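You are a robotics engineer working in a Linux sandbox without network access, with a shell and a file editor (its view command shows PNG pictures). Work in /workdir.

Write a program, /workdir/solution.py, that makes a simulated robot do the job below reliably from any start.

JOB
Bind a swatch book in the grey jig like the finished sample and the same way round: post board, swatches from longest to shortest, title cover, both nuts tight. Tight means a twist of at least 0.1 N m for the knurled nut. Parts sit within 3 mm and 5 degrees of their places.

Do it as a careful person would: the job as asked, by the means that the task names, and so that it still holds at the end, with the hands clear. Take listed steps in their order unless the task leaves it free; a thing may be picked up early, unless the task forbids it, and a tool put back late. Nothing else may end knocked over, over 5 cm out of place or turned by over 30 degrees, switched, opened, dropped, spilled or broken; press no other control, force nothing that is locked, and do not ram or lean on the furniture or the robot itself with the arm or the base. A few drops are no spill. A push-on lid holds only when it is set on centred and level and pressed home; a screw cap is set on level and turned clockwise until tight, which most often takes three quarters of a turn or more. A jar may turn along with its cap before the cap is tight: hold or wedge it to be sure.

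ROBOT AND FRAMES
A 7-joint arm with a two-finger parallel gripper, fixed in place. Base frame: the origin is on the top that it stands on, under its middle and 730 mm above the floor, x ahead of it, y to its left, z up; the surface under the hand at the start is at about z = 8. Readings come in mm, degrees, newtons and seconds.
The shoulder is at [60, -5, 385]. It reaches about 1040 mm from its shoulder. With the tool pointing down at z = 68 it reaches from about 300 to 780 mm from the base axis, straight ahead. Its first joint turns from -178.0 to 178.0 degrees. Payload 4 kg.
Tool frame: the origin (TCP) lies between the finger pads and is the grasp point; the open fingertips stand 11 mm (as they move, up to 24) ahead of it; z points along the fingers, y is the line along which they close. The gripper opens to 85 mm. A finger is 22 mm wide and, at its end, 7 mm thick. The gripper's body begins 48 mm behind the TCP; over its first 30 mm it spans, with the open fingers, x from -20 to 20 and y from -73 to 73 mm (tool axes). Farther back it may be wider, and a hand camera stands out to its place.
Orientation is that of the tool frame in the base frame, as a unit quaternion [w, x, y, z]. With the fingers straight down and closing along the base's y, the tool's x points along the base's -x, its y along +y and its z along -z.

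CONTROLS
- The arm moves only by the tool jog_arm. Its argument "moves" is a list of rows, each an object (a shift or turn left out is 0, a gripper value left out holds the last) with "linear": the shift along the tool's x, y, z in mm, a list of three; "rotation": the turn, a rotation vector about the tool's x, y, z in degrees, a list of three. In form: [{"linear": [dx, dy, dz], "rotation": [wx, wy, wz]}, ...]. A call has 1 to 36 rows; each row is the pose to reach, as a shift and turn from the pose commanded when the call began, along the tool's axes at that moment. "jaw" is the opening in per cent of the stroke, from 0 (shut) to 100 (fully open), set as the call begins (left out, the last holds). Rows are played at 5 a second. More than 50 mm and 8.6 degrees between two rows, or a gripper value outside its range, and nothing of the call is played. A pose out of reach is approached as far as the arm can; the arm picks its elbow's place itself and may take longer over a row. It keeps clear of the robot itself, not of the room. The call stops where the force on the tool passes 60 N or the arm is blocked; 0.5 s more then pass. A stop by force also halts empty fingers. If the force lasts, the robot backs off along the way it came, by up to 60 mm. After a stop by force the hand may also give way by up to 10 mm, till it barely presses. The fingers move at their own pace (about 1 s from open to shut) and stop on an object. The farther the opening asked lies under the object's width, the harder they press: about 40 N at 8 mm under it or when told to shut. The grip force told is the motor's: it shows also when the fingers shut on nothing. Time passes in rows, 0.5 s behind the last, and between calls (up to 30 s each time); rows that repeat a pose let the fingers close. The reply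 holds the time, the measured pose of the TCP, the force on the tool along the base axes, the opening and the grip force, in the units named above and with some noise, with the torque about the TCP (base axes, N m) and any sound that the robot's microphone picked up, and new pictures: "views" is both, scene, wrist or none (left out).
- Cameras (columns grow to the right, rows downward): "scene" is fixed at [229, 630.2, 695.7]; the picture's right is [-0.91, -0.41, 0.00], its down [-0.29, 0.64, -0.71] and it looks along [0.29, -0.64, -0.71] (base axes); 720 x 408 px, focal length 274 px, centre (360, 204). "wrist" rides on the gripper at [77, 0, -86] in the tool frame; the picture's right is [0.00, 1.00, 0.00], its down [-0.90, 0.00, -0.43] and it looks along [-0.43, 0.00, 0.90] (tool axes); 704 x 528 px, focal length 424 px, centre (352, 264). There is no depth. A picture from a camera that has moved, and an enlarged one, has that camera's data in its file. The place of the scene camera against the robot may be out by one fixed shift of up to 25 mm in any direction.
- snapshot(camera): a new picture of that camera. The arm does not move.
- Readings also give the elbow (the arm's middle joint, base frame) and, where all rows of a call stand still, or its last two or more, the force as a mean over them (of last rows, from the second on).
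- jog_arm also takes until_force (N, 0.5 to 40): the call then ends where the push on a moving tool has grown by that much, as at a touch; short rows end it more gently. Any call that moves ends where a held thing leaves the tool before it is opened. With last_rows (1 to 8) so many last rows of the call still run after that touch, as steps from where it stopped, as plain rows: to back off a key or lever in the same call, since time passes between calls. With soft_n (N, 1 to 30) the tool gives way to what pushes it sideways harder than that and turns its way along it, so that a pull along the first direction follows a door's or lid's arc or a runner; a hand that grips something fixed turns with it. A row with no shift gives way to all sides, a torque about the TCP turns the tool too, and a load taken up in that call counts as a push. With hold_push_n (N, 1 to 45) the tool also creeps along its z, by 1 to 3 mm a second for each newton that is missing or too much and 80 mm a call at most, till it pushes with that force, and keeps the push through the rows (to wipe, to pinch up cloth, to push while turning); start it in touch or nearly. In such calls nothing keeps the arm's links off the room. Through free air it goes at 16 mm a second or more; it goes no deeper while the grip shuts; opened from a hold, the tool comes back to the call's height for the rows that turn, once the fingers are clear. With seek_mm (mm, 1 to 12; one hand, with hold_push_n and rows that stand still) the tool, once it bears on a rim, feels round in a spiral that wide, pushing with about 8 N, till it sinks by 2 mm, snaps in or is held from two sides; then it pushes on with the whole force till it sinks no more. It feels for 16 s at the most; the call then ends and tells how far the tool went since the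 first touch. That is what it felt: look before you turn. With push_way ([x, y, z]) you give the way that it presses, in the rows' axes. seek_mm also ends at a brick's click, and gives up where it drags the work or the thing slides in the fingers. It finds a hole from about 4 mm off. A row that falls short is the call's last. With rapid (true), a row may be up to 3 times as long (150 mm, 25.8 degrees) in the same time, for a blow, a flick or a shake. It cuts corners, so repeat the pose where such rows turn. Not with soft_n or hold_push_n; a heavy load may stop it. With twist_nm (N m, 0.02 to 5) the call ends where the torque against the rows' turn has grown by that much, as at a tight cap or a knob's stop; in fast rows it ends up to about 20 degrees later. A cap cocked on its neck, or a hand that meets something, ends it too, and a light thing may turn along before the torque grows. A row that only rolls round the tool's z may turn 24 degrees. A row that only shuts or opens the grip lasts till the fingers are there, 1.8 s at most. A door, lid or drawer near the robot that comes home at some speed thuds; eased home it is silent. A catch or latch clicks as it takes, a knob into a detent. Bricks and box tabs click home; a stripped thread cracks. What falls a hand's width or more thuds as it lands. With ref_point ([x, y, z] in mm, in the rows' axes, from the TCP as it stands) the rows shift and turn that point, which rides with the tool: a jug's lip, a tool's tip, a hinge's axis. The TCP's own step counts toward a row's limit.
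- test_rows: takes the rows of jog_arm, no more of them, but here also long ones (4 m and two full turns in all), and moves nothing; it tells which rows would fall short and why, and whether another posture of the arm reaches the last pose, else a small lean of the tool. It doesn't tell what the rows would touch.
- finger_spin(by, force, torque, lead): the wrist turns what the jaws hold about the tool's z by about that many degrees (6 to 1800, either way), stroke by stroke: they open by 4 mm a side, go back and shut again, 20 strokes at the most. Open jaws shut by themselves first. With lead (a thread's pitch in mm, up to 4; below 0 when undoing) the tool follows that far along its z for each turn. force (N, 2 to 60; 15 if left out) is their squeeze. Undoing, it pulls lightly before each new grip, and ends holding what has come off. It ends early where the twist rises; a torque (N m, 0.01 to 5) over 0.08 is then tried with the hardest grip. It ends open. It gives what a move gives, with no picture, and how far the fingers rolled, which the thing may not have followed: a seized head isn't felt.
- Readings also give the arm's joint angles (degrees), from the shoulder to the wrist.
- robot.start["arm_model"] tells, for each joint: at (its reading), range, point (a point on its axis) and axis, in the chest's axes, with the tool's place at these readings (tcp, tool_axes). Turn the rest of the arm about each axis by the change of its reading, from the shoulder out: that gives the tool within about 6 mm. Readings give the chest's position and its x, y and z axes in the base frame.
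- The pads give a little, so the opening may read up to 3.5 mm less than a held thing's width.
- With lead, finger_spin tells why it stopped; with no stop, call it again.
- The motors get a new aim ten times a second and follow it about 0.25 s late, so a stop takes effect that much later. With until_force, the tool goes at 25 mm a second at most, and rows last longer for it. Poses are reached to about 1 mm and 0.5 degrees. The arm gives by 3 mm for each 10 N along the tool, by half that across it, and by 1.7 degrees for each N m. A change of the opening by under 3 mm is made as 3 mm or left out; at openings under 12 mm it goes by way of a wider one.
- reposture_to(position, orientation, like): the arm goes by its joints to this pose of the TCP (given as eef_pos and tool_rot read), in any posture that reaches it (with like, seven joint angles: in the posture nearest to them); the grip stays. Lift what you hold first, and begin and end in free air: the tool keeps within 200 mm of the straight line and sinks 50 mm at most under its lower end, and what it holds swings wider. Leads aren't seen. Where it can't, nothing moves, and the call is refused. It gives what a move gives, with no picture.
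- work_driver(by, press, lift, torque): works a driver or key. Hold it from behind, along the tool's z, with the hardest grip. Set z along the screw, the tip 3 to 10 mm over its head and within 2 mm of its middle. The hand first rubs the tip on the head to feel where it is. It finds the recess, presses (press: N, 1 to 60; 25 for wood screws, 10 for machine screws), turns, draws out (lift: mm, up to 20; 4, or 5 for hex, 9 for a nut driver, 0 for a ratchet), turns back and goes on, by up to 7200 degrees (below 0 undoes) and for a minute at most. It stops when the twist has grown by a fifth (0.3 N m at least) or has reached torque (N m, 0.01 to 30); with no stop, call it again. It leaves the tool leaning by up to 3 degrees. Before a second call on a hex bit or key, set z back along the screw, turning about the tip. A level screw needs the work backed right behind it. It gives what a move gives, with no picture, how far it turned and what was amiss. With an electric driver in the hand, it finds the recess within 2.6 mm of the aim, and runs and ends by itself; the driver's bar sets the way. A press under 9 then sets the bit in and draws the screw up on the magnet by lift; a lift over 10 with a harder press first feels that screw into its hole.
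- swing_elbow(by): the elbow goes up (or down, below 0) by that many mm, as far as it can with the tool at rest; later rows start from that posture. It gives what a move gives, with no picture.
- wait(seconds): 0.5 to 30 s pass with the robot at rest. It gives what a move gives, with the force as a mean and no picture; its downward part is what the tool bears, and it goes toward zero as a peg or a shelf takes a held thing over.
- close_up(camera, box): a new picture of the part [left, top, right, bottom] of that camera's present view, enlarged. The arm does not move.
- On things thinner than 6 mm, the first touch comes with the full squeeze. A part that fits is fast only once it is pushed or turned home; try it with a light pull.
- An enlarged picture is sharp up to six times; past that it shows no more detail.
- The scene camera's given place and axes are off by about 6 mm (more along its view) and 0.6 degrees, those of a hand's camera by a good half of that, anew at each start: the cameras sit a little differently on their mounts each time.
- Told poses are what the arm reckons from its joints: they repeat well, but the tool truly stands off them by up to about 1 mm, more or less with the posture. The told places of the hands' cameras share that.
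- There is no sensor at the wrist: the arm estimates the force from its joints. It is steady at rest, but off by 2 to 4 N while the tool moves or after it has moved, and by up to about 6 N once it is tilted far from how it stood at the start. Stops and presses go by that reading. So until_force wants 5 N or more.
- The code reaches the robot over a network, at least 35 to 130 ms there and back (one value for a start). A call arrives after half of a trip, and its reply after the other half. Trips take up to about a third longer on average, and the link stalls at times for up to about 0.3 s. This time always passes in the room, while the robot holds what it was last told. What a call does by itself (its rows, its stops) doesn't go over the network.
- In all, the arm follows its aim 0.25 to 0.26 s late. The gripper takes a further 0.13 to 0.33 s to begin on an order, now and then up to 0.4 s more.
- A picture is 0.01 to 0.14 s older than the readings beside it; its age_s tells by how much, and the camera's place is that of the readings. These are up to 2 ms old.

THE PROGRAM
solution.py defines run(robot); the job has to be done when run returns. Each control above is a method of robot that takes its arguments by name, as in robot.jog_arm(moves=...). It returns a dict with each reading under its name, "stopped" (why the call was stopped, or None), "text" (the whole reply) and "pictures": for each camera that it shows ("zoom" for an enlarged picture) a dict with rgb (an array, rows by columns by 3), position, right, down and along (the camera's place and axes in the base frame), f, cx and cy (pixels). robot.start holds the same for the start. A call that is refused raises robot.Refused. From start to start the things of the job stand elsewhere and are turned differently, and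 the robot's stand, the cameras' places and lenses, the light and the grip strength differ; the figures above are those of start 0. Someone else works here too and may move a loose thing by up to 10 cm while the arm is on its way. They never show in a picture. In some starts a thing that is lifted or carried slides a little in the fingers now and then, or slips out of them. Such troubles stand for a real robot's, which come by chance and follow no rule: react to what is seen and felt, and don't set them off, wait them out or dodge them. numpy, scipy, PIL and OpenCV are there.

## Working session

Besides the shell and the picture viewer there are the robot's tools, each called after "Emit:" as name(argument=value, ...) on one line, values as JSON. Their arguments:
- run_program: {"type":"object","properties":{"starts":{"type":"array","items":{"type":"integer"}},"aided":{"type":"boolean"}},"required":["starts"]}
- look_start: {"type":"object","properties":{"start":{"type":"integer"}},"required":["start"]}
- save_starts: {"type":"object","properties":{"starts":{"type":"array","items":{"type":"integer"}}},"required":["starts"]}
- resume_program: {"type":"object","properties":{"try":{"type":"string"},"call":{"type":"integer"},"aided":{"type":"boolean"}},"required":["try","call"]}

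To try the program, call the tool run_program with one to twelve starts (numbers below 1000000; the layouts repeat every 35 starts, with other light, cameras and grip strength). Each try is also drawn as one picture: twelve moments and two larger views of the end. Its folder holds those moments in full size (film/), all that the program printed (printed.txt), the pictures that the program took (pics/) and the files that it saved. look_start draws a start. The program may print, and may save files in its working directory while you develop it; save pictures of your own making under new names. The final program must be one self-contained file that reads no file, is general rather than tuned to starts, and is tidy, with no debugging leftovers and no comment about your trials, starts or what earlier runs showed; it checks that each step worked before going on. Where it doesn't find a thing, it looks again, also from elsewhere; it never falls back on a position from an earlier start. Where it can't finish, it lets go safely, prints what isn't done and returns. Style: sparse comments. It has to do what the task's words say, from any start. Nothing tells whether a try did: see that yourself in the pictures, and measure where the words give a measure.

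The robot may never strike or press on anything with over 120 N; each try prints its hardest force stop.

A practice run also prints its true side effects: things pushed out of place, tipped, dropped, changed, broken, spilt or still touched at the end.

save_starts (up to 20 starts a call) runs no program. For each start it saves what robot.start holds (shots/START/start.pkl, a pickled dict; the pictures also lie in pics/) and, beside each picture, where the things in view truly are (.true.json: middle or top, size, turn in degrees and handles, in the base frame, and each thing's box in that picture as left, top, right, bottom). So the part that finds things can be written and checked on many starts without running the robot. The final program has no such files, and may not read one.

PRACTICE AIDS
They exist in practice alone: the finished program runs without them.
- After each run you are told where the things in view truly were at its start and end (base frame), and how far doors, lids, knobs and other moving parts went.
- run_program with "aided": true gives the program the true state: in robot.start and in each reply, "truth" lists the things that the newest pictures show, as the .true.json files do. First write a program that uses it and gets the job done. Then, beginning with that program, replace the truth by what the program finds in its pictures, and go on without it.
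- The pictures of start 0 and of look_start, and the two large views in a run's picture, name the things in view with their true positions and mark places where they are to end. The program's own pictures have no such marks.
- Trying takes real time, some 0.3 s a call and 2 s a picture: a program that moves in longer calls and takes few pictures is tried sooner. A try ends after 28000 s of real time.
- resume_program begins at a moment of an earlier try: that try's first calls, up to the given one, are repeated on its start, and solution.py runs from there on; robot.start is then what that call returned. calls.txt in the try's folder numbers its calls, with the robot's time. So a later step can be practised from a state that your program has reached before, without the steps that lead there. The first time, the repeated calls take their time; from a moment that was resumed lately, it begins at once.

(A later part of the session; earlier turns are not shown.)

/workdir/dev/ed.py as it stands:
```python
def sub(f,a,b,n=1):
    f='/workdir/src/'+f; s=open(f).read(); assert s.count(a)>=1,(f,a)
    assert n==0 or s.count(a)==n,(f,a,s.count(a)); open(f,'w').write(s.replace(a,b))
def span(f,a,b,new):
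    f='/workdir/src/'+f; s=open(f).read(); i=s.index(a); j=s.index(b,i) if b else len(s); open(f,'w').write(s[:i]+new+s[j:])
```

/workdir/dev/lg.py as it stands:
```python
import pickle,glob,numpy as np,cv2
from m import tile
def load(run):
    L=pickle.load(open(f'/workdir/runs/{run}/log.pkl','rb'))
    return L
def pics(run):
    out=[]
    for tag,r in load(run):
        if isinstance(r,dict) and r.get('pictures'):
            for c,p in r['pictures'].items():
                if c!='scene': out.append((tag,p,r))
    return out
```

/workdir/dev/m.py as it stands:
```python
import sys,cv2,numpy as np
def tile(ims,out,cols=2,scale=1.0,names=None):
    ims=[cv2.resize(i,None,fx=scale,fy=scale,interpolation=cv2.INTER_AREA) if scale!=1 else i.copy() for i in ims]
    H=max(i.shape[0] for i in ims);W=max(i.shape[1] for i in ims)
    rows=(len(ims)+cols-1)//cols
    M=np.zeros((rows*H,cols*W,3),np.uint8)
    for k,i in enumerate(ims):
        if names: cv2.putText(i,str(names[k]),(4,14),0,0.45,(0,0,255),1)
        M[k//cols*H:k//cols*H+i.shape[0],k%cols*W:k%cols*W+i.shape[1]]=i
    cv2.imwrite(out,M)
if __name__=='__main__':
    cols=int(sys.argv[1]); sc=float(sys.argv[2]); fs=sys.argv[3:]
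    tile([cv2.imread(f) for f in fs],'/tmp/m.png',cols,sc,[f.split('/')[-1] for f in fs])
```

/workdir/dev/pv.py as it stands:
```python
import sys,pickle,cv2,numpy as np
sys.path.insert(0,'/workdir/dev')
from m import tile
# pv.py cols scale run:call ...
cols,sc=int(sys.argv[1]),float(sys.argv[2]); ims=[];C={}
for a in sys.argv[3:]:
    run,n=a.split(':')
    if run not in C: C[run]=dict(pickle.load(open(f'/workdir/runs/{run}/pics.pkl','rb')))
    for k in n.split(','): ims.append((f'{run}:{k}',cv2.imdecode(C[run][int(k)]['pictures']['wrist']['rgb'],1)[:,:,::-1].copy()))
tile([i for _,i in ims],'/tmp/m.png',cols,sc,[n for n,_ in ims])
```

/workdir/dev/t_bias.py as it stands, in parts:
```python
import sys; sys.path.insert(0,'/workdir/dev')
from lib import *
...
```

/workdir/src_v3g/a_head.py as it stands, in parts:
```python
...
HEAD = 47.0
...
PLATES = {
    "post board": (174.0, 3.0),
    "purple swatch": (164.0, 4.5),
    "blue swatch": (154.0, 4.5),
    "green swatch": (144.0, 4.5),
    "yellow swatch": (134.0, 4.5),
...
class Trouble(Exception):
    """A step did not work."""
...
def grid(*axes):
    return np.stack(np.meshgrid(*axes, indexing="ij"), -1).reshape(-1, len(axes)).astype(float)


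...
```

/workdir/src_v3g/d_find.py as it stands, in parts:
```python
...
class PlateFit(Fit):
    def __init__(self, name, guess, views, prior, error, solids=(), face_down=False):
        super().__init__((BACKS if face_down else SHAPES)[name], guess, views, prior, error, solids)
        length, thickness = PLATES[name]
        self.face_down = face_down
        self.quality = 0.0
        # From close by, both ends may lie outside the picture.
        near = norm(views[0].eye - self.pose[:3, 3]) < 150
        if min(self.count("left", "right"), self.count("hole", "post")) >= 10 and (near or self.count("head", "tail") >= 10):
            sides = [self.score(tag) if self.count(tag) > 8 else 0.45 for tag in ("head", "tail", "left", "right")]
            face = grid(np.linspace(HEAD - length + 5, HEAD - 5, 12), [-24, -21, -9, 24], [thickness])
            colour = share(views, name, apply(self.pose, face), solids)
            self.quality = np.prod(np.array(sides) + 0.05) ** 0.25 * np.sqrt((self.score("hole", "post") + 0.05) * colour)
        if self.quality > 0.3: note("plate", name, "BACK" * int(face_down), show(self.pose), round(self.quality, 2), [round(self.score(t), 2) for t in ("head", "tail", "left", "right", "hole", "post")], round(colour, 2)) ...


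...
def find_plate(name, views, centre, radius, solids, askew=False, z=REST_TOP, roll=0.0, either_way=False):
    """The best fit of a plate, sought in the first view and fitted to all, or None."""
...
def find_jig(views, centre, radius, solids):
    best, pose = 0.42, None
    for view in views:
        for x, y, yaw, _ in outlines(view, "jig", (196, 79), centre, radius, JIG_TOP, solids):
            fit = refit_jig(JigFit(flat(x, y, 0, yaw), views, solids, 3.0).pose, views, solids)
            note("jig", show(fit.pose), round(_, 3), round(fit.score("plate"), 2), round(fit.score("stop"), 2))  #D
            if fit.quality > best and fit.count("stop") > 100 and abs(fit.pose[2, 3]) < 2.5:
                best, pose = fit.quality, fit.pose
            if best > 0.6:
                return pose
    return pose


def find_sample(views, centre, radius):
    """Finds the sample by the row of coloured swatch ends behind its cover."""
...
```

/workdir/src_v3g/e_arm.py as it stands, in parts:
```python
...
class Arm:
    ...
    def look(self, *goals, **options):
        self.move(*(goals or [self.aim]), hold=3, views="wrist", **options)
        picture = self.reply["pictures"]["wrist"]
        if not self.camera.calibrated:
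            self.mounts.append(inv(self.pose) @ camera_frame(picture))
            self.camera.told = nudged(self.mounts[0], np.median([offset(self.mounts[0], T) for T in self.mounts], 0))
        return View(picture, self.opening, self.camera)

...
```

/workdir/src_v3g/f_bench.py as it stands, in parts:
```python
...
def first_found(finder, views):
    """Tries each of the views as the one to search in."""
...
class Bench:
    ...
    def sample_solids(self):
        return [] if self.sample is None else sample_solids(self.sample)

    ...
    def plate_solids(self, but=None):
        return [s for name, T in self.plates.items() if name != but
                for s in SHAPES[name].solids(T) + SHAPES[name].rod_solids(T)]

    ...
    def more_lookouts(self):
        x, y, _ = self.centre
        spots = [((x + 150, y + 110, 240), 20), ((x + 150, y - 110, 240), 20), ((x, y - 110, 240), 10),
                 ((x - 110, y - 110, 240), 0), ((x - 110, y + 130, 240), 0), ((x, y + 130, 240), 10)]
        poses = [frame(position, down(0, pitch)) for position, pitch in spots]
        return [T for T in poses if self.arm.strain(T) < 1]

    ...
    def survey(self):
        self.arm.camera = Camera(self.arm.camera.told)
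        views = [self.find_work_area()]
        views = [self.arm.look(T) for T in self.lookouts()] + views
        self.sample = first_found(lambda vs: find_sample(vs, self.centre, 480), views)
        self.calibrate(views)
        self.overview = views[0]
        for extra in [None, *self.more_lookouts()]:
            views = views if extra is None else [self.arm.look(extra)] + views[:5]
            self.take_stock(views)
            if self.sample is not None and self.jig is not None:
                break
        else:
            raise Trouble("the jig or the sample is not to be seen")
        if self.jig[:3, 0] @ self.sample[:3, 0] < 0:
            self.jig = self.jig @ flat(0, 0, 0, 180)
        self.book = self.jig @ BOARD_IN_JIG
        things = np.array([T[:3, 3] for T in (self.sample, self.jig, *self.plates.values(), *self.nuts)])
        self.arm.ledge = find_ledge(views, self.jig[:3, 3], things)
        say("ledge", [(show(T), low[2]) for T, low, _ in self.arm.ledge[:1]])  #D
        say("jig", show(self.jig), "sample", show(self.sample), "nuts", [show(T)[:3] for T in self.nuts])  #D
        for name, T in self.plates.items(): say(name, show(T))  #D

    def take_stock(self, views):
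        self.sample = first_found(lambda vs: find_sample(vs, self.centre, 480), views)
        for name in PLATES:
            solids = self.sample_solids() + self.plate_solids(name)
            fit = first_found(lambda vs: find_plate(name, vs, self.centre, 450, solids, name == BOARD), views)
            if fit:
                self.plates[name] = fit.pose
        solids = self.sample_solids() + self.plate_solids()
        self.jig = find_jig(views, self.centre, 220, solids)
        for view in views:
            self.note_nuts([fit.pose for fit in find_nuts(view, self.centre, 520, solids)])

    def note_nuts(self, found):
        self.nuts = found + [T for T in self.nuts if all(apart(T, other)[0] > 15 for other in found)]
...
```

```bash
cd /workdir; awk '/^[0-9]+ /{n=$1} n<=12 && /orange|^## /{print n, $0}' runs/025_start33/log.txt | cut -c1-200 | head -40; awk '/^[0-9]+ /{n=$1} n>=100 && n<=164 && /plate orange/{print n, $0}' runs/025_start33/log.txt | cut -c1-200 | awk '{k=$1; if (k!=p) c=0; p=k; if (c++<2) print}' | head -60; grep -n " V\|views" runs/025_start33/log.txt | head -8 | cut -c1-160
```

```text
8     plate orange swatch  [ 729.42 -210.36    7.73    1.54   -0.57   -5.73] 0.35 [0.91, 0.57, 0.88, 0.92, 0.94, 0.0] 0.17
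8     plate orange swatch  [ 521.82   38.83    0.49    0.18   -0.06 -179.31] 0.32 [0.92, 0.88, 0.62, 0.91, 0.15, 0.0] 0.69
8     plate orange swatch  [ 510.64   39.31   -0.62    0.14   -0.02 -179.82] 0.41 [0.72, 0.79, 0.6, 0.91, 0.33, 0.0] 0.7
8     plate orange swatch  [551.76  22.21   0.15  -0.33  -0.02   0.11] 0.34 [0.88, 0.91, 0.83, 0.11, 0.54, 0.0] 0.56
8     plate orange swatch  [546.68  14.77  -0.51   0.04  -0.1    0.06] 0.42 [0.87, 0.92, 0.0, 0.88, 0.39, 0.0] 0.64
8     plate orange swatch  [534.98  14.8   -0.29   0.11  -0.12   0.05] 0.32 [0.54, 0.81, 0.06, 0.88, 0.27, 0.0] 0.64
8     plate orange swatch  [ 525.99   32.39   -1.1     0.37    0.04 -179.83] 0.3 [0.92, 0.9, 0.24, 0.82, 0.22, 0.0] 0.72
8     plate orange swatch  [556.01  15.83  -1.07  -0.     0.02   0.13] 0.33 [0.89, 0.92, 0.69, 0.11, 0.5, 0.0] 0.58
8     plate orange swatch  [ 514.27   32.87   -1.92    0.48    0.02 -179.74] 0.36 [0.84, 0.71, 0.27, 0.83, 0.36, 0.0] 0.72
8 ## cal [ 1.98 -0.11  7.35 -0.17  0.4   0.2 ] 0.9523112773895264 25
8     plate orange swatch  [ 271.73 -222.11    5.64    2.06    0.02  -80.53] 0.33 [0.0, 0.84, 0.84, 0.82, 0.32, 0.0] 0.52
8 ## ledge [(array([ 834.66, -440.58,    0.  ,    0.  ,    0.  ,  -89.98]), np.float64(20.0))]
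8 ## jig [ 529.74 -159.46   -0.17    0.04    0.03    0.02] sample [ 555.17 -333.47   23.9     0.15   -0.11    2.64] nuts [array([ 825.76, -152.8 ,    5.48]), array([ 423.33, -206.31,    5.51])]
8 ## post board [ 529.97 -114.8     7.87   -0.15   -0.07   74.29]
8 ## purple swatch [ 308.92 -195.12    8.53    0.11   -0.3     9.45]
8 ## blue swatch [759.35 -46.     7.77  -0.07   0.16  -6.53]
8 ## green swatch [270.94 -30.85   7.82   0.25  -0.01   9.4 ]
8 ## yellow swatch [ 730.43 -212.      8.01    1.12    0.09   -6.4 ]
8 ## pink swatch [748.94  39.68   8.06   0.16   0.05  -6.45]
8 ## red swatch [ 724.95 -126.68    8.04    0.43    0.13   -6.45]
8 ## title cover [ 260.12 -117.9     7.75    0.14   -0.13    9.41]
8 ## grip post board [-31. -15.  38. 180.   0. -30.] 0.7
9 ## hover post board [ 530.05 -114.92    7.79   -0.04   -0.03   74.36] 0.81
9 ## grip post board [-31. -15.  38. 180.   0. -30.] 0.7
10 ## close post board [ 529.94 -114.99    8.03   -0.18   -0.05   74.32] 0.71
101     plate orange swatch  [ 568.65 -158.67   23.73    4.78    1.34    0.42] 0.37 [0.57, 0.64, 0.95, 0.88, 0.67, 0.0] 0.3
101     plate orange swatch  [737.64 -28.46   6.28   1.89  12.06  84.97] 0.3 [0.92, 0.64, 0.63, 0.73, 0.25, 0.0] 0.5
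102     plate orange swatch  [521.29  24.16   7.95  -0.15  -0.   179.85] 0.34 [0.0, 0.81, 0.09, 0.74, 0.26, 0.0] 0.91
102     plate orange swatch BACK [551.27  23.95   8.09   0.12   0.01   0.12] 0.38 [0.81, 0.0, 0.74, 0.04, 0.56, 0.0] 0.59
103     plate orange swatch BACK [ 519.42 -161.36   10.67    0.09    0.01  179.96] 0.3 [0.9, 0.18, 0.91, 0.34, 0.47, 0.0] 0.62
103     plate orange swatch  [ 520.66   33.22   -7.63    0.01   -0.05 -179.36] 0.32 [0.91, 0.87, 0.69, 0.9, 0.16, 0.0] 0.65
104     plate orange swatch  [529.86  21.5   26.36  -4.54  11.61 176.05] 0.35 [0.93, 0.74, 0.57, 0.84, 0.28, 0.0] 0.55
104     plate orange swatch  [556.45   6.11  26.16   4.57 -10.75  -3.07] 0.37 [0.84, 0.93, 0.77, 0.8, 0.27, 0.0] 0.55
105     plate orange swatch  [516.35  30.75  21.29   1.73  -7.3  179.86] 0.32 [0.83, 0.91, 0.45, 0.94, 0.23, 0.0] 0.57
105     plate orange swatch  [ 525.22   30.97   18.3    -0.08  -21.44 -179.94] 0.31 [0.84, 0.91, 0.4, 0.94, 0.22, 0.0] 0.57
106     plate orange swatch  [546.59  12.85  22.73  -0.07   0.23  -0.13] 0.33 [0.69, 0.8, 0.3, 0.87, 0.37, 0.0] 0.57
106     plate orange swatch  [ 569.53 -156.04   28.9     1.29    0.13    0.03] 0.53 [0.92, 0.61, 0.86, 0.81, 0.54, 0.0] 0.66
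107     plate orange swatch BACK [ 519.22 -167.78   11.66    0.92    0.05 -179.97] 0.33 [0.88, 0.09, 0.75, 0.82, 0.46, 0.0] 0.69
107     plate orange swatch  [508.84  31.19  -0.81  -0.09  -0.2  179.97] 0.31 [0.65, 0.66, 0.4, 0.91, 0.35, 0.0] 0.53
108     plate orange swatch  [ 520.34   33.95  -10.03    0.25   -0.08 -179.75] 0.34 [0.92, 0.89, 0.65, 0.87, 0.17, 0.0] 0.67
108     plate orange swatch BACK [550.32  33.67  -8.74  -0.25  -0.06  -0.02] 0.32 [0.89, 0.92, 0.87, 0.65, 0.35, 0.0] 0.32
109     plate orange swatch  [550.68   8.31  18.91   0.43   0.68   0.29] 0.31 [0.84, 0.86, 0.72, 0.8, 0.17, 0.0] 0.58
109     plate orange swatch  [555.24   7.2   22.91   4.5   -9.83  -2.68] 0.35 [0.84, 0.93, 0.77, 0.74, 0.24, 0.0] 0.56
110     plate orange swatch  [516.24  30.81  21.41   1.32  -7.34 179.92] 0.33 [0.83, 0.91, 0.49, 0.94, 0.24, 0.0] 0.57
110     plate orange swatch BACK [546.2   30.9   17.79  -0.66   8.57  -0.03] 0.32 [0.91, 0.83, 0.94, 0.49, 0.36, 0.0] 0.37
111     plate orange swatch  [519.71  31.46  -5.35  -0.26   0.3  179.82] 0.3 [0.93, 0.85, 0.25, 0.87, 0.3, 0.0] 0.54
111     plate orange swatch  [549.61   9.46  -5.82  -0.16  -0.24   0.04] 0.3 [0.92, 0.93, 0.12, 0.91, 0.4, 0.0] 0.53
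112     plate orange swatch BACK [ 519.32 -167.16   12.65    0.53    0.11 -179.88] 0.33 [0.89, 0.1, 0.77, 0.82, 0.44, 0.0] 0.7
112     plate orange swatch  [ 521.15   31.36   -6.03   -0.31   -0.3  -179.71] 0.3 [0.92, 0.91, 0.34, 0.94, 0.23, 0.0] 0.54
113     plate orange swatch  [ 519.26 -160.96   11.52    0.17    0.08  179.77] 0.35 [0.89, 0.17, 0.94, 0.72, 0.44, 0.0] 0.62
113     plate orange swatch BACK [ 519.24 -161.1    11.3     0.12    0.06  179.53] 0.32 [0.89, 0.17, 0.94, 0.47, 0.46, 0.0] 0.62
114     plate orange swatch  [549.71   9.41  17.74   0.5   -0.13  -0.13] 0.31 [0.66, 0.83, 0.63, 0.84, 0.22, 0.0] 0.57
114     plate orange swatch  [519.79  24.    19.89  -1.36   3.14 179.04] 0.39 [0.84, 0.8, 0.66, 0.79, 0.34, 0.0] 0.58
115     plate orange swatch  [ 522.91   30.02    5.26   -0.11    0.17 -179.97] 0.35 [0.92, 0.47, 0.56, 0.88, 0.34, 0.0] 0.57
115     plate orange swatch  [ 571.7  -166.3    13.11   -0.67    0.08   -0.  ] 0.31 [0.93, 0.08, 0.88, 0.82, 0.36, 0.0] 0.74
116     plate orange swatch BACK [ 519.14 -165.57   13.75    0.39    0.04  179.93] 0.33 [0.87, 0.14, 0.75, 0.82, 0.38, 0.0] 0.72
116     plate orange swatch  [ 568.8  -157.68   28.15    4.89   -1.57    0.95] 0.55 [0.92, 0.63, 0.94, 0.83, 0.56, 0.0] 0.65
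117     plate orange swatch  [ 519.56 -160.95   10.94    0.19    0.03 -179.99] 0.33 [0.91, 0.14, 0.94, 0.8, 0.41, 0.0] 0.61
117     plate orange swatch BACK [ 519.49 -160.78   11.09    0.21    0.02  179.76] 0.33 [0.92, 0.14, 0.94, 0.62, 0.45, 0.0] 0.61
118     plate orange swatch  [516.11  30.74  24.01   0.47  -8.75 179.92] 0.32 [0.8, 0.91, 0.5, 0.94, 0.22, 0.0] 0.57
118     plate orange swatch  [515.83  30.64  22.94   1.11  -7.51 179.9 ] 0.3 [0.8, 0.91, 0.51, 0.94, 0.19, 0.0] 0.57
119     plate orange swatch BACK [ 517.92 -168.13   10.82    0.78    0.11 -179.96] 0.32 [0.87, 0.11, 0.75, 0.84, 0.38, 0.0] 0.71
119     plate orange swatch  [550.14   9.39  -6.27  -0.04  -0.1   -0.05] 0.3 [0.91, 0.92, 0.13, 0.92, 0.38, 0.0] 0.53
120     plate orange swatch BACK [ 519.87 -167.24   12.09    0.63    0.13 -179.88] 0.33 [0.79, 0.1, 0.76, 0.82, 0.46, 0.0] 0.71
120     plate orange swatch  [ 568.6  -167.77   11.27   -0.74    0.06   -0.03] 0.32 [0.0, 0.65, 0.88, 0.82, 0.24, 0.0] 0.66
121     plate orange swatch BACK [ 518.42 -163.56    1.28    0.04   -0.    179.63] 0.31 [0.91, 0.2, 0.93, 0.28, 0.5, 0.0] 0.63
121     plate orange swatch  [550.22  17.61  -6.89  -0.27   0.    -0.24] 0.36 [0.88, 0.92, 0.84, 0.11, 0.56, 0.0] 0.58
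122     plate orange swatch  [546.29  11.9   14.54  -0.16   6.67  -0.41] 0.31 [0.91, 0.76, 0.43, 0.77, 0.26, 0.0] 0.57
122     plate orange swatch  [546.29  11.89  14.53  -0.14   6.66  -0.42] 0.32 [0.91, 0.76, 0.43, 0.77, 0.27, 0.0] 0.57
123     plate orange swatch  [ 518.47 -165.86   12.99    0.83    0.09  179.99] 0.31 [0.9, 0.15, 0.81, 0.84, 0.28, 0.0] 0.76
123     plate orange swatch BACK [ 518.6  -165.71   13.28    0.76    0.03  179.92] 0.33 [0.9, 0.13, 0.81, 0.84, 0.34, 0.0] 0.76
124     plate orange swatch BACK [ 519.97 -163.89   16.97    0.13    0.25 -179.85] 0.32 [0.9, 0.11, 0.84, 0.81, 0.35, 0.0] 0.72
124     plate orange swatch  [543.18  10.62  22.57   0.57   0.23   0.06] 0.34 [0.91, 0.71, 0.35, 0.92, 0.34, 0.0] 0.57
125     plate orange swatch  [ 519.72 -160.72   13.05    0.21    0.03  179.85] 0.32 [0.86, 0.19, 0.84, 0.58, 0.43, 0.0] 0.62
125     plate orange swatch BACK [ 519.71 -160.76   12.97    0.21    0.03  179.85] 0.32 [0.86, 0.19, 0.85, 0.56, 0.42, 0.0] 0.62
126     plate orange swatch  [525.95  25.27  16.17  -4.54   9.88 177.76] 0.32 [0.85, 0.86, 0.37, 0.69, 0.32, 0.0] 0.55
126     plate orange swatch  [525.97  25.23  16.21  -4.36   9.92 177.81] 0.33 [0.89, 0.86, 0.43, 0.65, 0.32, 0.0] 0.55
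127     plate orange swatch  [ 517.58 -166.41   12.64    0.66    0.02  179.95] 0.31 [0.89, 0.15, 0.76, 0.84, 0.29, 0.0] 0.76
127     plate orange swatch BACK [ 517.52 -166.57   12.4     0.67   -0.02  179.94] 0.32 [0.87, 0.15, 0.76, 0.84, 0.33, 0.0] 0.76
128     plate orange swatch  [544.42  11.67  22.31   0.21   0.19  -0.01] 0.31 [0.92, 0.8, 0.28, 0.91, 0.28, 0.0] 0.57
128     plate orange swatch  [ 568.92 -157.76   28.1     4.66   -2.12    1.36] 0.46 [0.92, 0.44, 0.9, 0.81, 0.49, 0.0] 0.63
129     plate orange swatch BACK [ 518.86 -161.9     8.55    0.09   -0.03  179.87] 0.31 [0.85, 0.12, 0.93, 0.41, 0.51, 0.0] 0.64
129     plate orange swatch  [550.43  17.07  -7.9   -0.17   0.04  -0.46] 0.34 [0.88, 0.92, 0.81, 0.12, 0.53, 0.0] 0.55
130     plate orange swatch  [528.51  22.08  24.12  -4.77  11.8  176.31] 0.33 [0.93, 0.84, 0.63, 0.87, 0.23, 0.0] 0.55
130     plate orange swatch  [556.73   5.88  27.75   3.59 -11.35  -2.67] 0.36 [0.84, 0.93, 0.81, 0.52, 0.31, 0.0] 0.55
3:3 jog_arm {'moves': 7, 'views': 'wrist'} t 12.5 [470.2, 40.1, 460.3] F [2.8, 0.4, 2.5] M [0.2, 0.55, -0.01] w 85.2 0.1 q [5, -3, -3, 105, 4, 54, -9] 
26:4 jog_arm {'moves': 7, 'views': 'wrist'} t 17.8 [486.0, -80.8, 439.8] F [2.6, 1.0, 2.5] M [0.15, 0.46, 0.01] w 85.2 0.1 q [-5, 0, 11, 106, -8, 50, 20] 
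27:5 jog_arm {'moves': 9, 'views': 'wrist'} t 20.3 [666.4, -80.4, 299.8] F [2.5, 0.9, 4.1] M [0.17, 0.57, -0.19] w 85.2 0.2 q [-5, 31, 8, 91, -15, 34, 21] 
31:6 jog_arm {'moves': 15, 'views': 'wrist'} t 23.9 [516.8, -80.9, 259.9] F [1.4, 1.0, 1.6] M [0.0, 0.11, -0.1] w 85.2 0.0 q [-18, 30, -11, 96, 7, 55, 84] 
33:7 jog_arm {'moves': 15, 'views': 'wrist'} t 27.6 [456.4, -80.7, 229.9] F [2.5, -1.0, 1.5] M [0.3, 0.28, -0.06] w 85.2 0.0 q [-5, 26, 9, 110, -6, 45, 18] 
35:8 jog_arm {'moves': 15, 'views': 'wrist'} t 31.3 [516.7, -80.7, 260.1] F [-0.5, -1.5, 0.7] M [-0.02, -0.2, -0.07] w 85.2 0.1 q [11, 31, 31, 97, -19, 57, -52]
139:9 jog_arm {'moves': 23, 'jaw': 77.5, 'views': 'wrist'} t 62.1 [535.2, -148.8, 170.4] F [0.1, -0.1, 1.7] M [0.13, 0.0, -0.09] w 66.5 0.1 q [-20, 41, -4, 94, 
145:10 jog_arm {'moves': 6, 'jaw': 35.2, 'views': 'wrist'} t 64.0 [536.0, -148.5, 92.6] F [0.1, -0.9, 1.9] M [0.29, -0.01, -0.12] w 30.5 0.0 q [-20, 49, -4, 96,
```

```bash
cd /workdir; python3 dev/pv.py 3 0.75 025_start33:4,5,6,7,8,9,103,104,105
```

```text
(no output)
```

View /tmp/m.png

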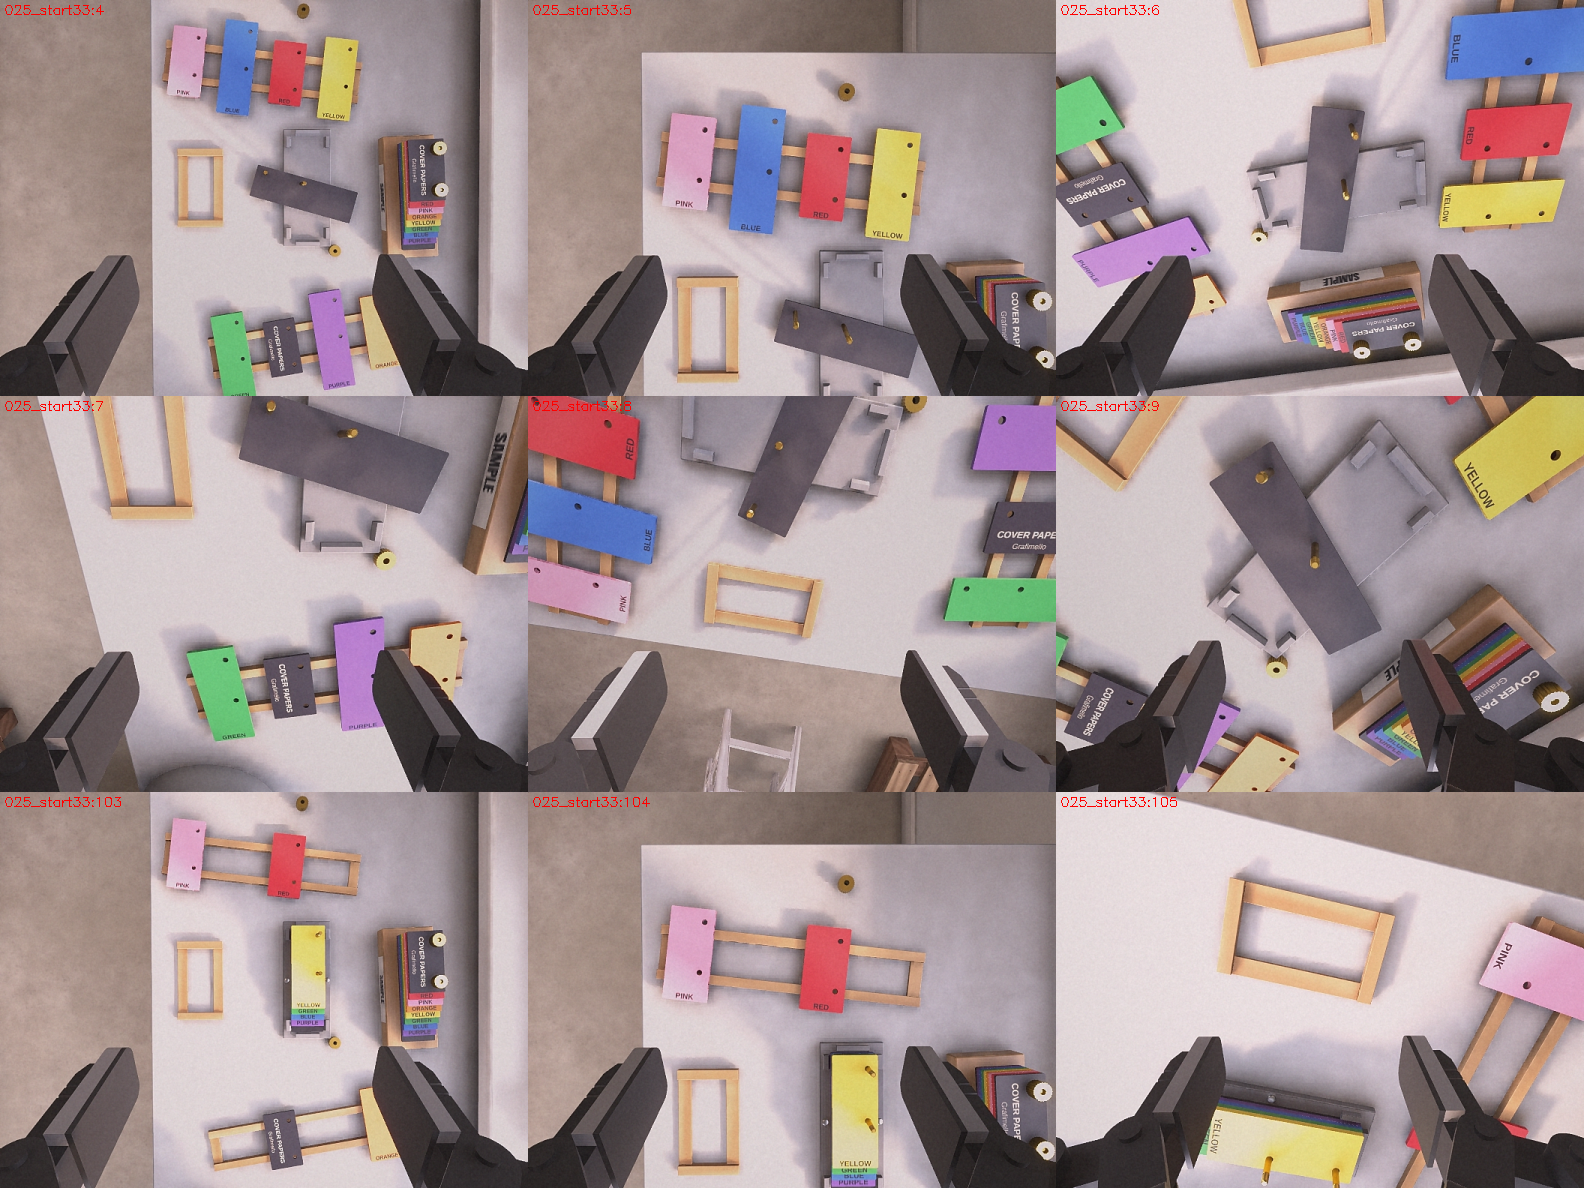

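```bash
cd /workdir; cat > /tmp/st.py <<'EOF'
import glob,re,collections,numpy as np
S=collections.defaultdict(list)
for f in sorted(glob.glob('runs/02[0-5]_*/log.txt')):
    recent=[];n=0
    for l in open(f):
        m=re.match(r'(\d+) ',l)
        if m: recent=[]; n=int(m.group(1))
        m=re.match(r'\s+plate (\w+ \w+) (BACK)? ?(\[.*?\]) ([\d.]+) (\[.*\]) ([\d.]+)',l)
        if m: recent.append((m.group(1),float(m.group(4)),float(m.group(6))))
        m=re.match(r'## (hover|close|held|seated) (\w+ \w+) \[.*\] ([\d.]+)',l)
        if m:
            c=[r for r in recent if r[0]==m.group(2) and abs(r[1]-float(m.group(3)))<0.006]
            if c: S[m.group(2)].append((c[0][2],c[0][1],m.group(1),f.split('/')[1],n))
for k,v in S.items():
    a=np.array([x[0] for x in v]); print(k,len(a),np.percentile(a,[0,0.5,2,10,50]).round(2), sorted(v)[:4])
EOF
python3 /tmp/st.py; cat dev/t_sight.py; cat dev/t_stock.py; cat dev/lib.py
```

```text
post board 371 [0.31 0.81 0.82 0.88 0.95] [(0.31, 0.51, 'close', '025_start31', 11), (0.78, 0.84, 'close', '025_start31', 23), (0.81, 0.57, 'held', '021_start57', 19), (0.81, 0.61, 'held', '020_start63', 17)]
purple swatch 488 [0.74 0.81 0.88 0.95 0.98] [(0.74, 0.7, 'held', '024_start24', 32), (0.76, 0.72, 'held', '025_start24', 32), (0.8, 0.5, 'held', '024_start24', 37), (0.82, 0.73, 'held', '021_start56', 34)]
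blue swatch 462 [0.9  0.92 0.96 0.96 0.98] [(0.9, 0.75, 'held', '025_start31', 114), (0.9, 0.78, 'held', '023_start2', 65), (0.92, 0.77, 'held', '024_start24', 51), (0.92, 0.81, 'held', '025_start24', 51)]
green swatch 451 [0.32 0.94 0.94 0.95 0.98] [(0.32, 0.33, 'close', '021_start56', 66), (0.85, 0.77, 'hover', '021_start56', 65), (0.94, 0.72, 'seated', '025_start26', 93), (0.94, 0.73, 'seated', '020_start52', 82)]
yellow swatch 473 [0.65 0.72 0.83 0.96 0.98] [(0.65, 0.74, 'hover', '023_start14', 124), (0.66, 0.66, 'seated', '023_start14', 141), (0.68, 0.66, 'hover', '023_start14', 110), (0.78, 0.68, 'held', '023_start14', 136)]
orange swatch 466 [0.75 0.78 0.83 0.91 0.97] [(0.75, 0.77, 'held', '023_start16', 249), (0.76, 0.73, 'held', '024_start16', 174), (0.78, 0.77, 'held', '023_start16', 254), (0.79, 0.81, 'close', '021_start56', 161)]
pink swatch 448 [0.48 0.53 0.61 0.76 0.88] [(0.48, 0.67, 'hover', '024_start23', 144), (0.52, 0.69, 'close', '021_start57', 161), (0.53, 0.7, 'hover', '024_start25', 148), (0.54, 0.58, 'seated', '022_start6', 170)]
red swatch 460 [0.8  0.95 0.96 0.98 0.98] [(0.8, 0.43, 'held', '024_start29', 215), (0.89, 0.91, 'close', '021_start33', 217), (0.95, 0.9, 'held', '024_start24', 219), (0.95, 0.91, 'held', '020_start61', 146)]
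title cover 531 [0.47 0.63 0.91 0.98 0.98] [(0.47, 0.3, 'close', '024_start55', 243), (0.55, 0.62, 'close', '025_start26', 185), (0.63, 0.74, 'close', '022_start3', 236), (0.63, 0.75, 'close', '025_start32', 233)]
from lib import *
def say(*a): pass
class B(Bench):
    def __init__(s): pass
for run in sys.argv[1:]:
    run,rng=run.split(':'); a,b,st=map(int,rng.split('-'))
    P,view,jig,sample,log=load_run(run)
    s=B(); s.sample=sample; s.jig=jig; s.book=levelled(jig,0)@BOARD_IN_JIG; s.lost=None; s.bound=list(PLATES); s.false_nuts=[]; s.screwed={}
    for n in [n for n in sorted(P) if a<=n<=b and P[n]['gripper_force']<4][::st]:
        v=view(n); s.nuts=[]
        truth=[(np.array(t['centre']),t.get('tilt')) for t in P[n]['truth'] if t['name']=='knurled nut']
        s.screwed={k:frame(c) for k,(c,_) in enumerate(truth) if c[2]>50 and norm(apply(inv(s.book),c)[:2]-PINS,axis=1).min()<3}
        truth=[(c,t) for c,t in truth if v.shows(c[None]*1.0)[0] and not any(norm(c-T[:3,3])<1 for T in s.screwed.values())]
        t=time.time(); s.sight_nuts(v,v.eye*(1,1,0),1.1*v.eye[2]); out=[]
        for T in s.nuts:
            d=min([norm(T[:3,3]-c) for c,_ in truth]+[999]); out.append('%s d%.0f t%.0f'%('' if d<12 else 'FALSE'+str(np.round(T[:3,3])),d,tilt_of(T)))
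        print(n,'eye %.0f'%v.eye[2],[(list(map(int,c)),t) for c,t in truth],out,'%.1fs'%(time.time()-t))
from lib import *
from multiprocessing import Pool
def say(*a): pass
class B(Bench):
    def __init__(s): pass
def one(run):
    try: P,view,jig,sample,log=load_run(run)
    except Exception as e: return run+' -'
    ns=[n for n in sorted(P)][:6]
    views=[view(n) for n in ns[1:]]+[view(ns[0])]
    truth={}
    for n in ns: truth.update(truth_poses(P[n].get('truth',[]))[0])
    s=B(); s.plates={}; s.nuts=[]; s.bound=[]; s.sample=sample
    c=np.array([T[:3,3] for k,T in truth.items() if k in SWATCHES]); s.centre=(c.min(0)+c.max(0))/2*(1,1,0)
    t=time.time(); s.take_stock(views); out=[]
    for k in PLATES:
        if k not in s.plates: out.append(k+' MISSING')
        elif k in truth:
            d,a=apart(s.plates[k],truth[k])
            if k==COVER and a>90: a=180-a
            if d>3 or a>3: out.append('%s off %.0f %.0f'%(k,d,a))
    return '%s %s nuts %d jig %.1f %.0fs'%(run,out,len(s.nuts),-1 if s.jig is None else norm((s.jig-jig)[:3,3]),time.time()-t)
if __name__=='__main__':
    runs=[os.path.basename(d) for g in sys.argv[1:] for d in sorted(glob.glob('/workdir/runs/'+g))]
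    with Pool(os.cpu_count()) as p:
        for r in p.imap(one,runs): print(r,flush=True)
import glob,sys,pickle,json,time,os
for f in sorted(glob.glob('/workdir/src/*.py')): exec(compile(open(f).read(),f,'exec'))
from lg import *
np.set_printoptions(suppress=True,linewidth=170,precision=2)
TOLD=frame((76.9,0,-85.9),np.array([[0,1,0],[-.9025,0,-.4307],[-.4307,0,.9025]]).T)
LN={int(v[0]):k for k,v in PLATES.items()}
def truth_poses(T):
    out={};nuts=[]
    for t in T:
        if 'size' not in t: continue
        L=int(t['size'][0]); c=t['centre']
        if t['name'] in('paper swatch','title cover','post board'): out[LN[L]]=flat(c[0],c[1],8,t['yaw']+180)@frame((L/2-47,0,0))
        if t['name']=='knurled nut': nuts.append(np.array(c[:2]))
        if t['name']=='finished sample': out['sample']=flat(c[0],c[1],25,t['yaw']+180)@frame((40,0,0))
    return out,nuts
def draw(v,items,scale=1):
    im=cv2.resize(v.rgb[:,:,::-1].astype(np.uint8),None,fx=scale,fy=scale,interpolation=cv2.INTER_CUBIC)
    for sh,T in items:
        p,_,w,_=sh.seen_from(apply(inv(T),v.eye),v.focal); P=apply(T,p); ok=v.shows(P)
        for u in (v.project(P)[ok]+.5)*scale-.5: cv2.circle(im,(int(round(u[0]*16)),int(round(u[1]*16))),10,(0,255,0),-1,cv2.LINE_AA,4)
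    cs,_=cv2.findContours((v.room>0).astype(np.uint8),cv2.RETR_LIST,cv2.CHAIN_APPROX_SIMPLE)
    cv2.drawContours(im,[c*scale for c in cs],-1,(0,255,255),1)
    return im
def show(T): return np.r_[T[:3,3],Rotation.from_matrix(T[:3,:3]).as_euler('xyz',degrees=True)]

NOTES=[]
def note(*a): NOTES.append(a)
def flush(pre='   '):
    for a in NOTES: print(pre,*a)
    NOTES.clear()
import re
def load_run(run):
    P=dict(pickle.load(open(f'/workdir/runs/{run}/pics.pkl','rb')))
    log=open(f'/workdir/runs/{run}/log.txt').read()
    def dec(n):
        p=dict(P[n]['pictures']['wrist']); p['rgb']=cv2.imdecode(p['rgb'],1); return p
    def tool(n):
        w,x,y,z=P[n]['tool_rot']; return frame(P[n]['eef_pos'],Rotation.from_quat([x,y,z,w]).as_matrix())
    ns=sorted(P)[:6]; M=[inv(tool(n))@camera_frame(P[n]['pictures']['wrist']) for n in ns]
    cam=Camera(nudged(M[0],np.median([offset(M[0],T) for T in M],0)))
    m=re.search(r'## cal \[(.*?)\]',log); c=np.array(m.group(1).split(),float)
    cam.correction=frame(c[:3],Rotation.from_euler('xyz',c[3:],degrees=True).as_matrix()); cam.calibrated=True
    view=lambda n: View(dec(n),P[n]['width'],cam)
    m=re.search(r'## jig \[(.*?)\] sample \[(.*?)\]',log)
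    pose=lambda s:(lambda c: frame(c[:3],Rotation.from_euler('xyz',c[3:],degrees=True).as_matrix()))(np.array(s.split(),float))
    return P,view,pose(m.group(1)),pose(m.group(2)),log
def say(*a): NOTES.append(('##',)+a)
```

```bash
cd /workdir; cat > /tmp/e2.py <<'EOF'
import sys; sys.path.insert(0,'/workdir/dev')
from ed import *
D='d_find.py'; G='g_job.py'; F='f_bench.py'; A='a_head.py'
sub(D,'''            face = grid(np.linspace(HEAD - length + 5, HEAD - 5, 12), [-24, -21, -9, 24], [thickness])
''','''            unlettered = [-24, -21, -9, 24] if name == COVER else [-22, -8, 0, 8, 22]
            face = grid(np.linspace(HEAD - length + 5, HEAD - 5, 12), unlettered, [thickness])
''')
span(F,'''        self.overview = views[0]
''','''        if self.jig[:3, 0] @ self.sample''','''        self.overview = views[0]
        self.sample, self.jig, self.plates, self.nuts = None, None, {}, []
        self.take_stock(views)
        for T in self.more_lookouts():
            if self.sample is None or self.jig is None or len(self.plates) < len(PLATES):
                self.take_stock([self.arm.look(T)] + views)
        if self.sample is None or self.jig is None:
            raise Trouble("the jig or the sample is not to be seen")
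''')
span(F,'''    def take_stock(self, views):
''','''        for view in views:
            self.note_nuts''','''    def take_stock(self, views):
        """Notes what the views show of the things that are still missing."""
        if self.sample is None:
            self.sample = first_found(lambda vs: find_sample(vs, self.centre, 480), views)
        for name in [name for name in PLATES if name not in self.plates]:
            solids = self.sample_solids() + self.plate_solids()
            fit = first_found(lambda vs: find_plate(name, vs, self.centre, 450, solids, name == BOARD), views)
            if fit:
                self.plates[name] = fit.pose
        solids = self.sample_solids() + self.plate_solids()
        if self.jig is None:
            self.jig = find_jig(views, self.centre, 220, solids)
''')
EOF
cat dev/ed.py; python3 /tmp/e2.py; sed -n '/def survey/,/def sight_nuts/p' src/f_bench.py; grep -n "false_nuts" src/*.py; grep -n "HEAD - length / 2\|HEAD - PLATES\|length / 2 - HEAD" src/*.py
```

```text
def sub(f,a,b,n=1):
    f='/workdir/src/'+f; s=open(f).read(); assert s.count(a)>=1,(f,a)
    assert n==0 or s.count(a)==n,(f,a,s.count(a)); open(f,'w').write(s.replace(a,b))
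def span(f,a,b,new):
    f='/workdir/src/'+f; s=open(f).read(); i=s.index(a); j=s.index(b,i) if b else len(s); open(f,'w').write(s[:i]+new+s[j:])
    def survey(self):
        self.arm.camera = Camera(self.arm.camera.told)
        views = [self.find_work_area()]
        views = [self.arm.look(T) for T in self.lookouts()] + views
        self.sample = first_found(lambda vs: find_sample(vs, self.centre, 480), views)
        self.calibrate(views)
        self.overview = views[0]
        self.sample, self.jig, self.plates, self.nuts = None, None, {}, []
        self.take_stock(views)
        for T in self.more_lookouts():
            if self.sample is None or self.jig is None or len(self.plates) < len(PLATES):
                self.take_stock([self.arm.look(T)] + views)
        if self.sample is None or self.jig is None:
            raise Trouble("the jig or the sample is not to be seen")
        if self.jig[:3, 0] @ self.sample[:3, 0] < 0:
            self.jig = self.jig @ flat(0, 0, 0, 180)
        self.book = self.jig @ BOARD_IN_JIG
        things = np.array([T[:3, 3] for T in (self.sample, self.jig, *self.plates.values(), *self.nuts)])
        self.arm.ledge = find_ledge(views, self.jig[:3, 3], things)
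        say("ledge", [(show(T), low[2]) for T, low, _ in self.arm.ledge[:1]])  #D
        say("jig", show(self.jig), "sample", show(self.sample), "nuts", [show(T)[:3] for T in self.nuts])  #D
        for name, T in self.plates.items(): say(name, show(T))  #D

    def take_stock(self, views):
        """Notes what the views show of the things that are still missing."""
        if self.sample is None:
            self.sample = first_found(lambda vs: find_sample(vs, self.centre, 480), views)
        for name in [name for name in PLATES if name not in self.plates]:
            solids = self.sample_solids() + self.plate_solids()
            fit = first_found(lambda vs: find_plate(name, vs, self.centre, 450, solids, name == BOARD), views)
            if fit:
                self.plates[name] = fit.pose
        solids = self.sample_solids() + self.plate_solids()
        if self.jig is None:
            self.jig = find_jig(views, self.centre, 220, solids)
        for view in views:
            self.note_nuts([fit.pose for fit in find_nuts(view, self.centre, 520, solids)])

    def note_nuts(self, found):
        self.nuts = found + [T for T in self.nuts if all(apart(T, other)[0] > 15 for other in found)]

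    def is_bound(self, pose):
        """Whether what was fitted at this pose is really a part of the book."""
        return bool(self.bound) and clearance(apply(pose, [(0, 0, 1.0)]), BOOKS[self.bound[-1]].solids(self.book)) < -0.3

    def sight_plate(self, name, view, centre, radius):
        best = None
        searches = [(False, REST_TOP, 0), (False, 0.0, 0)] + [(True, z, 0) for z in (REST_TOP, 22.0, 38.0, 54.0)]
        for askew, z, roll in searches + [(True, 20.0, roll) for roll in (35, 55)]:
            fit = find_plate(name, [view], centre, radius, self.sample_solids(), askew, z, roll, name in SWATCHES)
            if fit and not self.is_bound(fit.pose) and (best is None or fit.quality > best.quality + 0.04):
                best = fit
            if best and best.quality > GOOD and (askew or name != BOARD):
                break
        return best

    def locate_plate(self, name):
        self.lost = self.plates.pop(name, self.lost)
        for view in self.views_around():
            fit = self.sight_plate(name, view, view.eye * (1, 1, 0), 1.1 * view.eye[2])
            if fit:
                self.plates[name], self.face_down = fit.pose, fit.face_down
                return
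        raise Trouble(f"the {name} is not to be seen")

    def sight_nuts(self, view, centre, radius):
src/f_bench.py:26:        self.false_nuts = []
src/f_bench.py:203:                    and all(norm(place - other) > 10 for other in self.false_nuts)
src/f_bench.py:216:        self.false_nuts = []
src/g_job.py:467:            self.false_nuts.append(expected[:3, 3])
src/g_job.py:507:            self.false_nuts.append(nut[:3, 3])
src/d_find.py:142:    middle = frame((length / 2 - HEAD, 0, 0))
src/g_job.py:28:        tip = (HEAD - length / 2 - way * (length / 2 - inset), 0, 11 * np.sin(np.radians(lean)) - 1.5)
src/g_job.py:40:    by_head = grip[0, 3] > HEAD - length / 2
src/g_job.py:109:            tip = (HEAD - PLATES[name][0] / 2 + shift, 0, abs(np.sin(np.radians((pitch, roll)))) @ (5, -WIDTH / 2) - 1)
src/g_job.py:152:        middle = apply(pose, (HEAD - length / 2, 0, thickness))
src/g_job.py:161:        room = apply(levelled(pose, floor), grid(HEAD - length / 2 + np.linspace(-stretch, stretch, 7), sides, [3]))
src/g_job.py:176:            spot = apply(pose, (HEAD - length / 2 + along, across, thickness))
src/g_job.py:206:                middle = apply(expected, (HEAD - length / 2, 0, 20))
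src/g_job.py:212:                other = self.sight_plate(name, view, apply(expected, (HEAD - length / 2, 0, 0)), 130)
src/g_job.py:375:            view = self.arm.look(goal @ frame((HEAD - length / 2, 0, 100), down(0, 8)), opening=STROKE)
```

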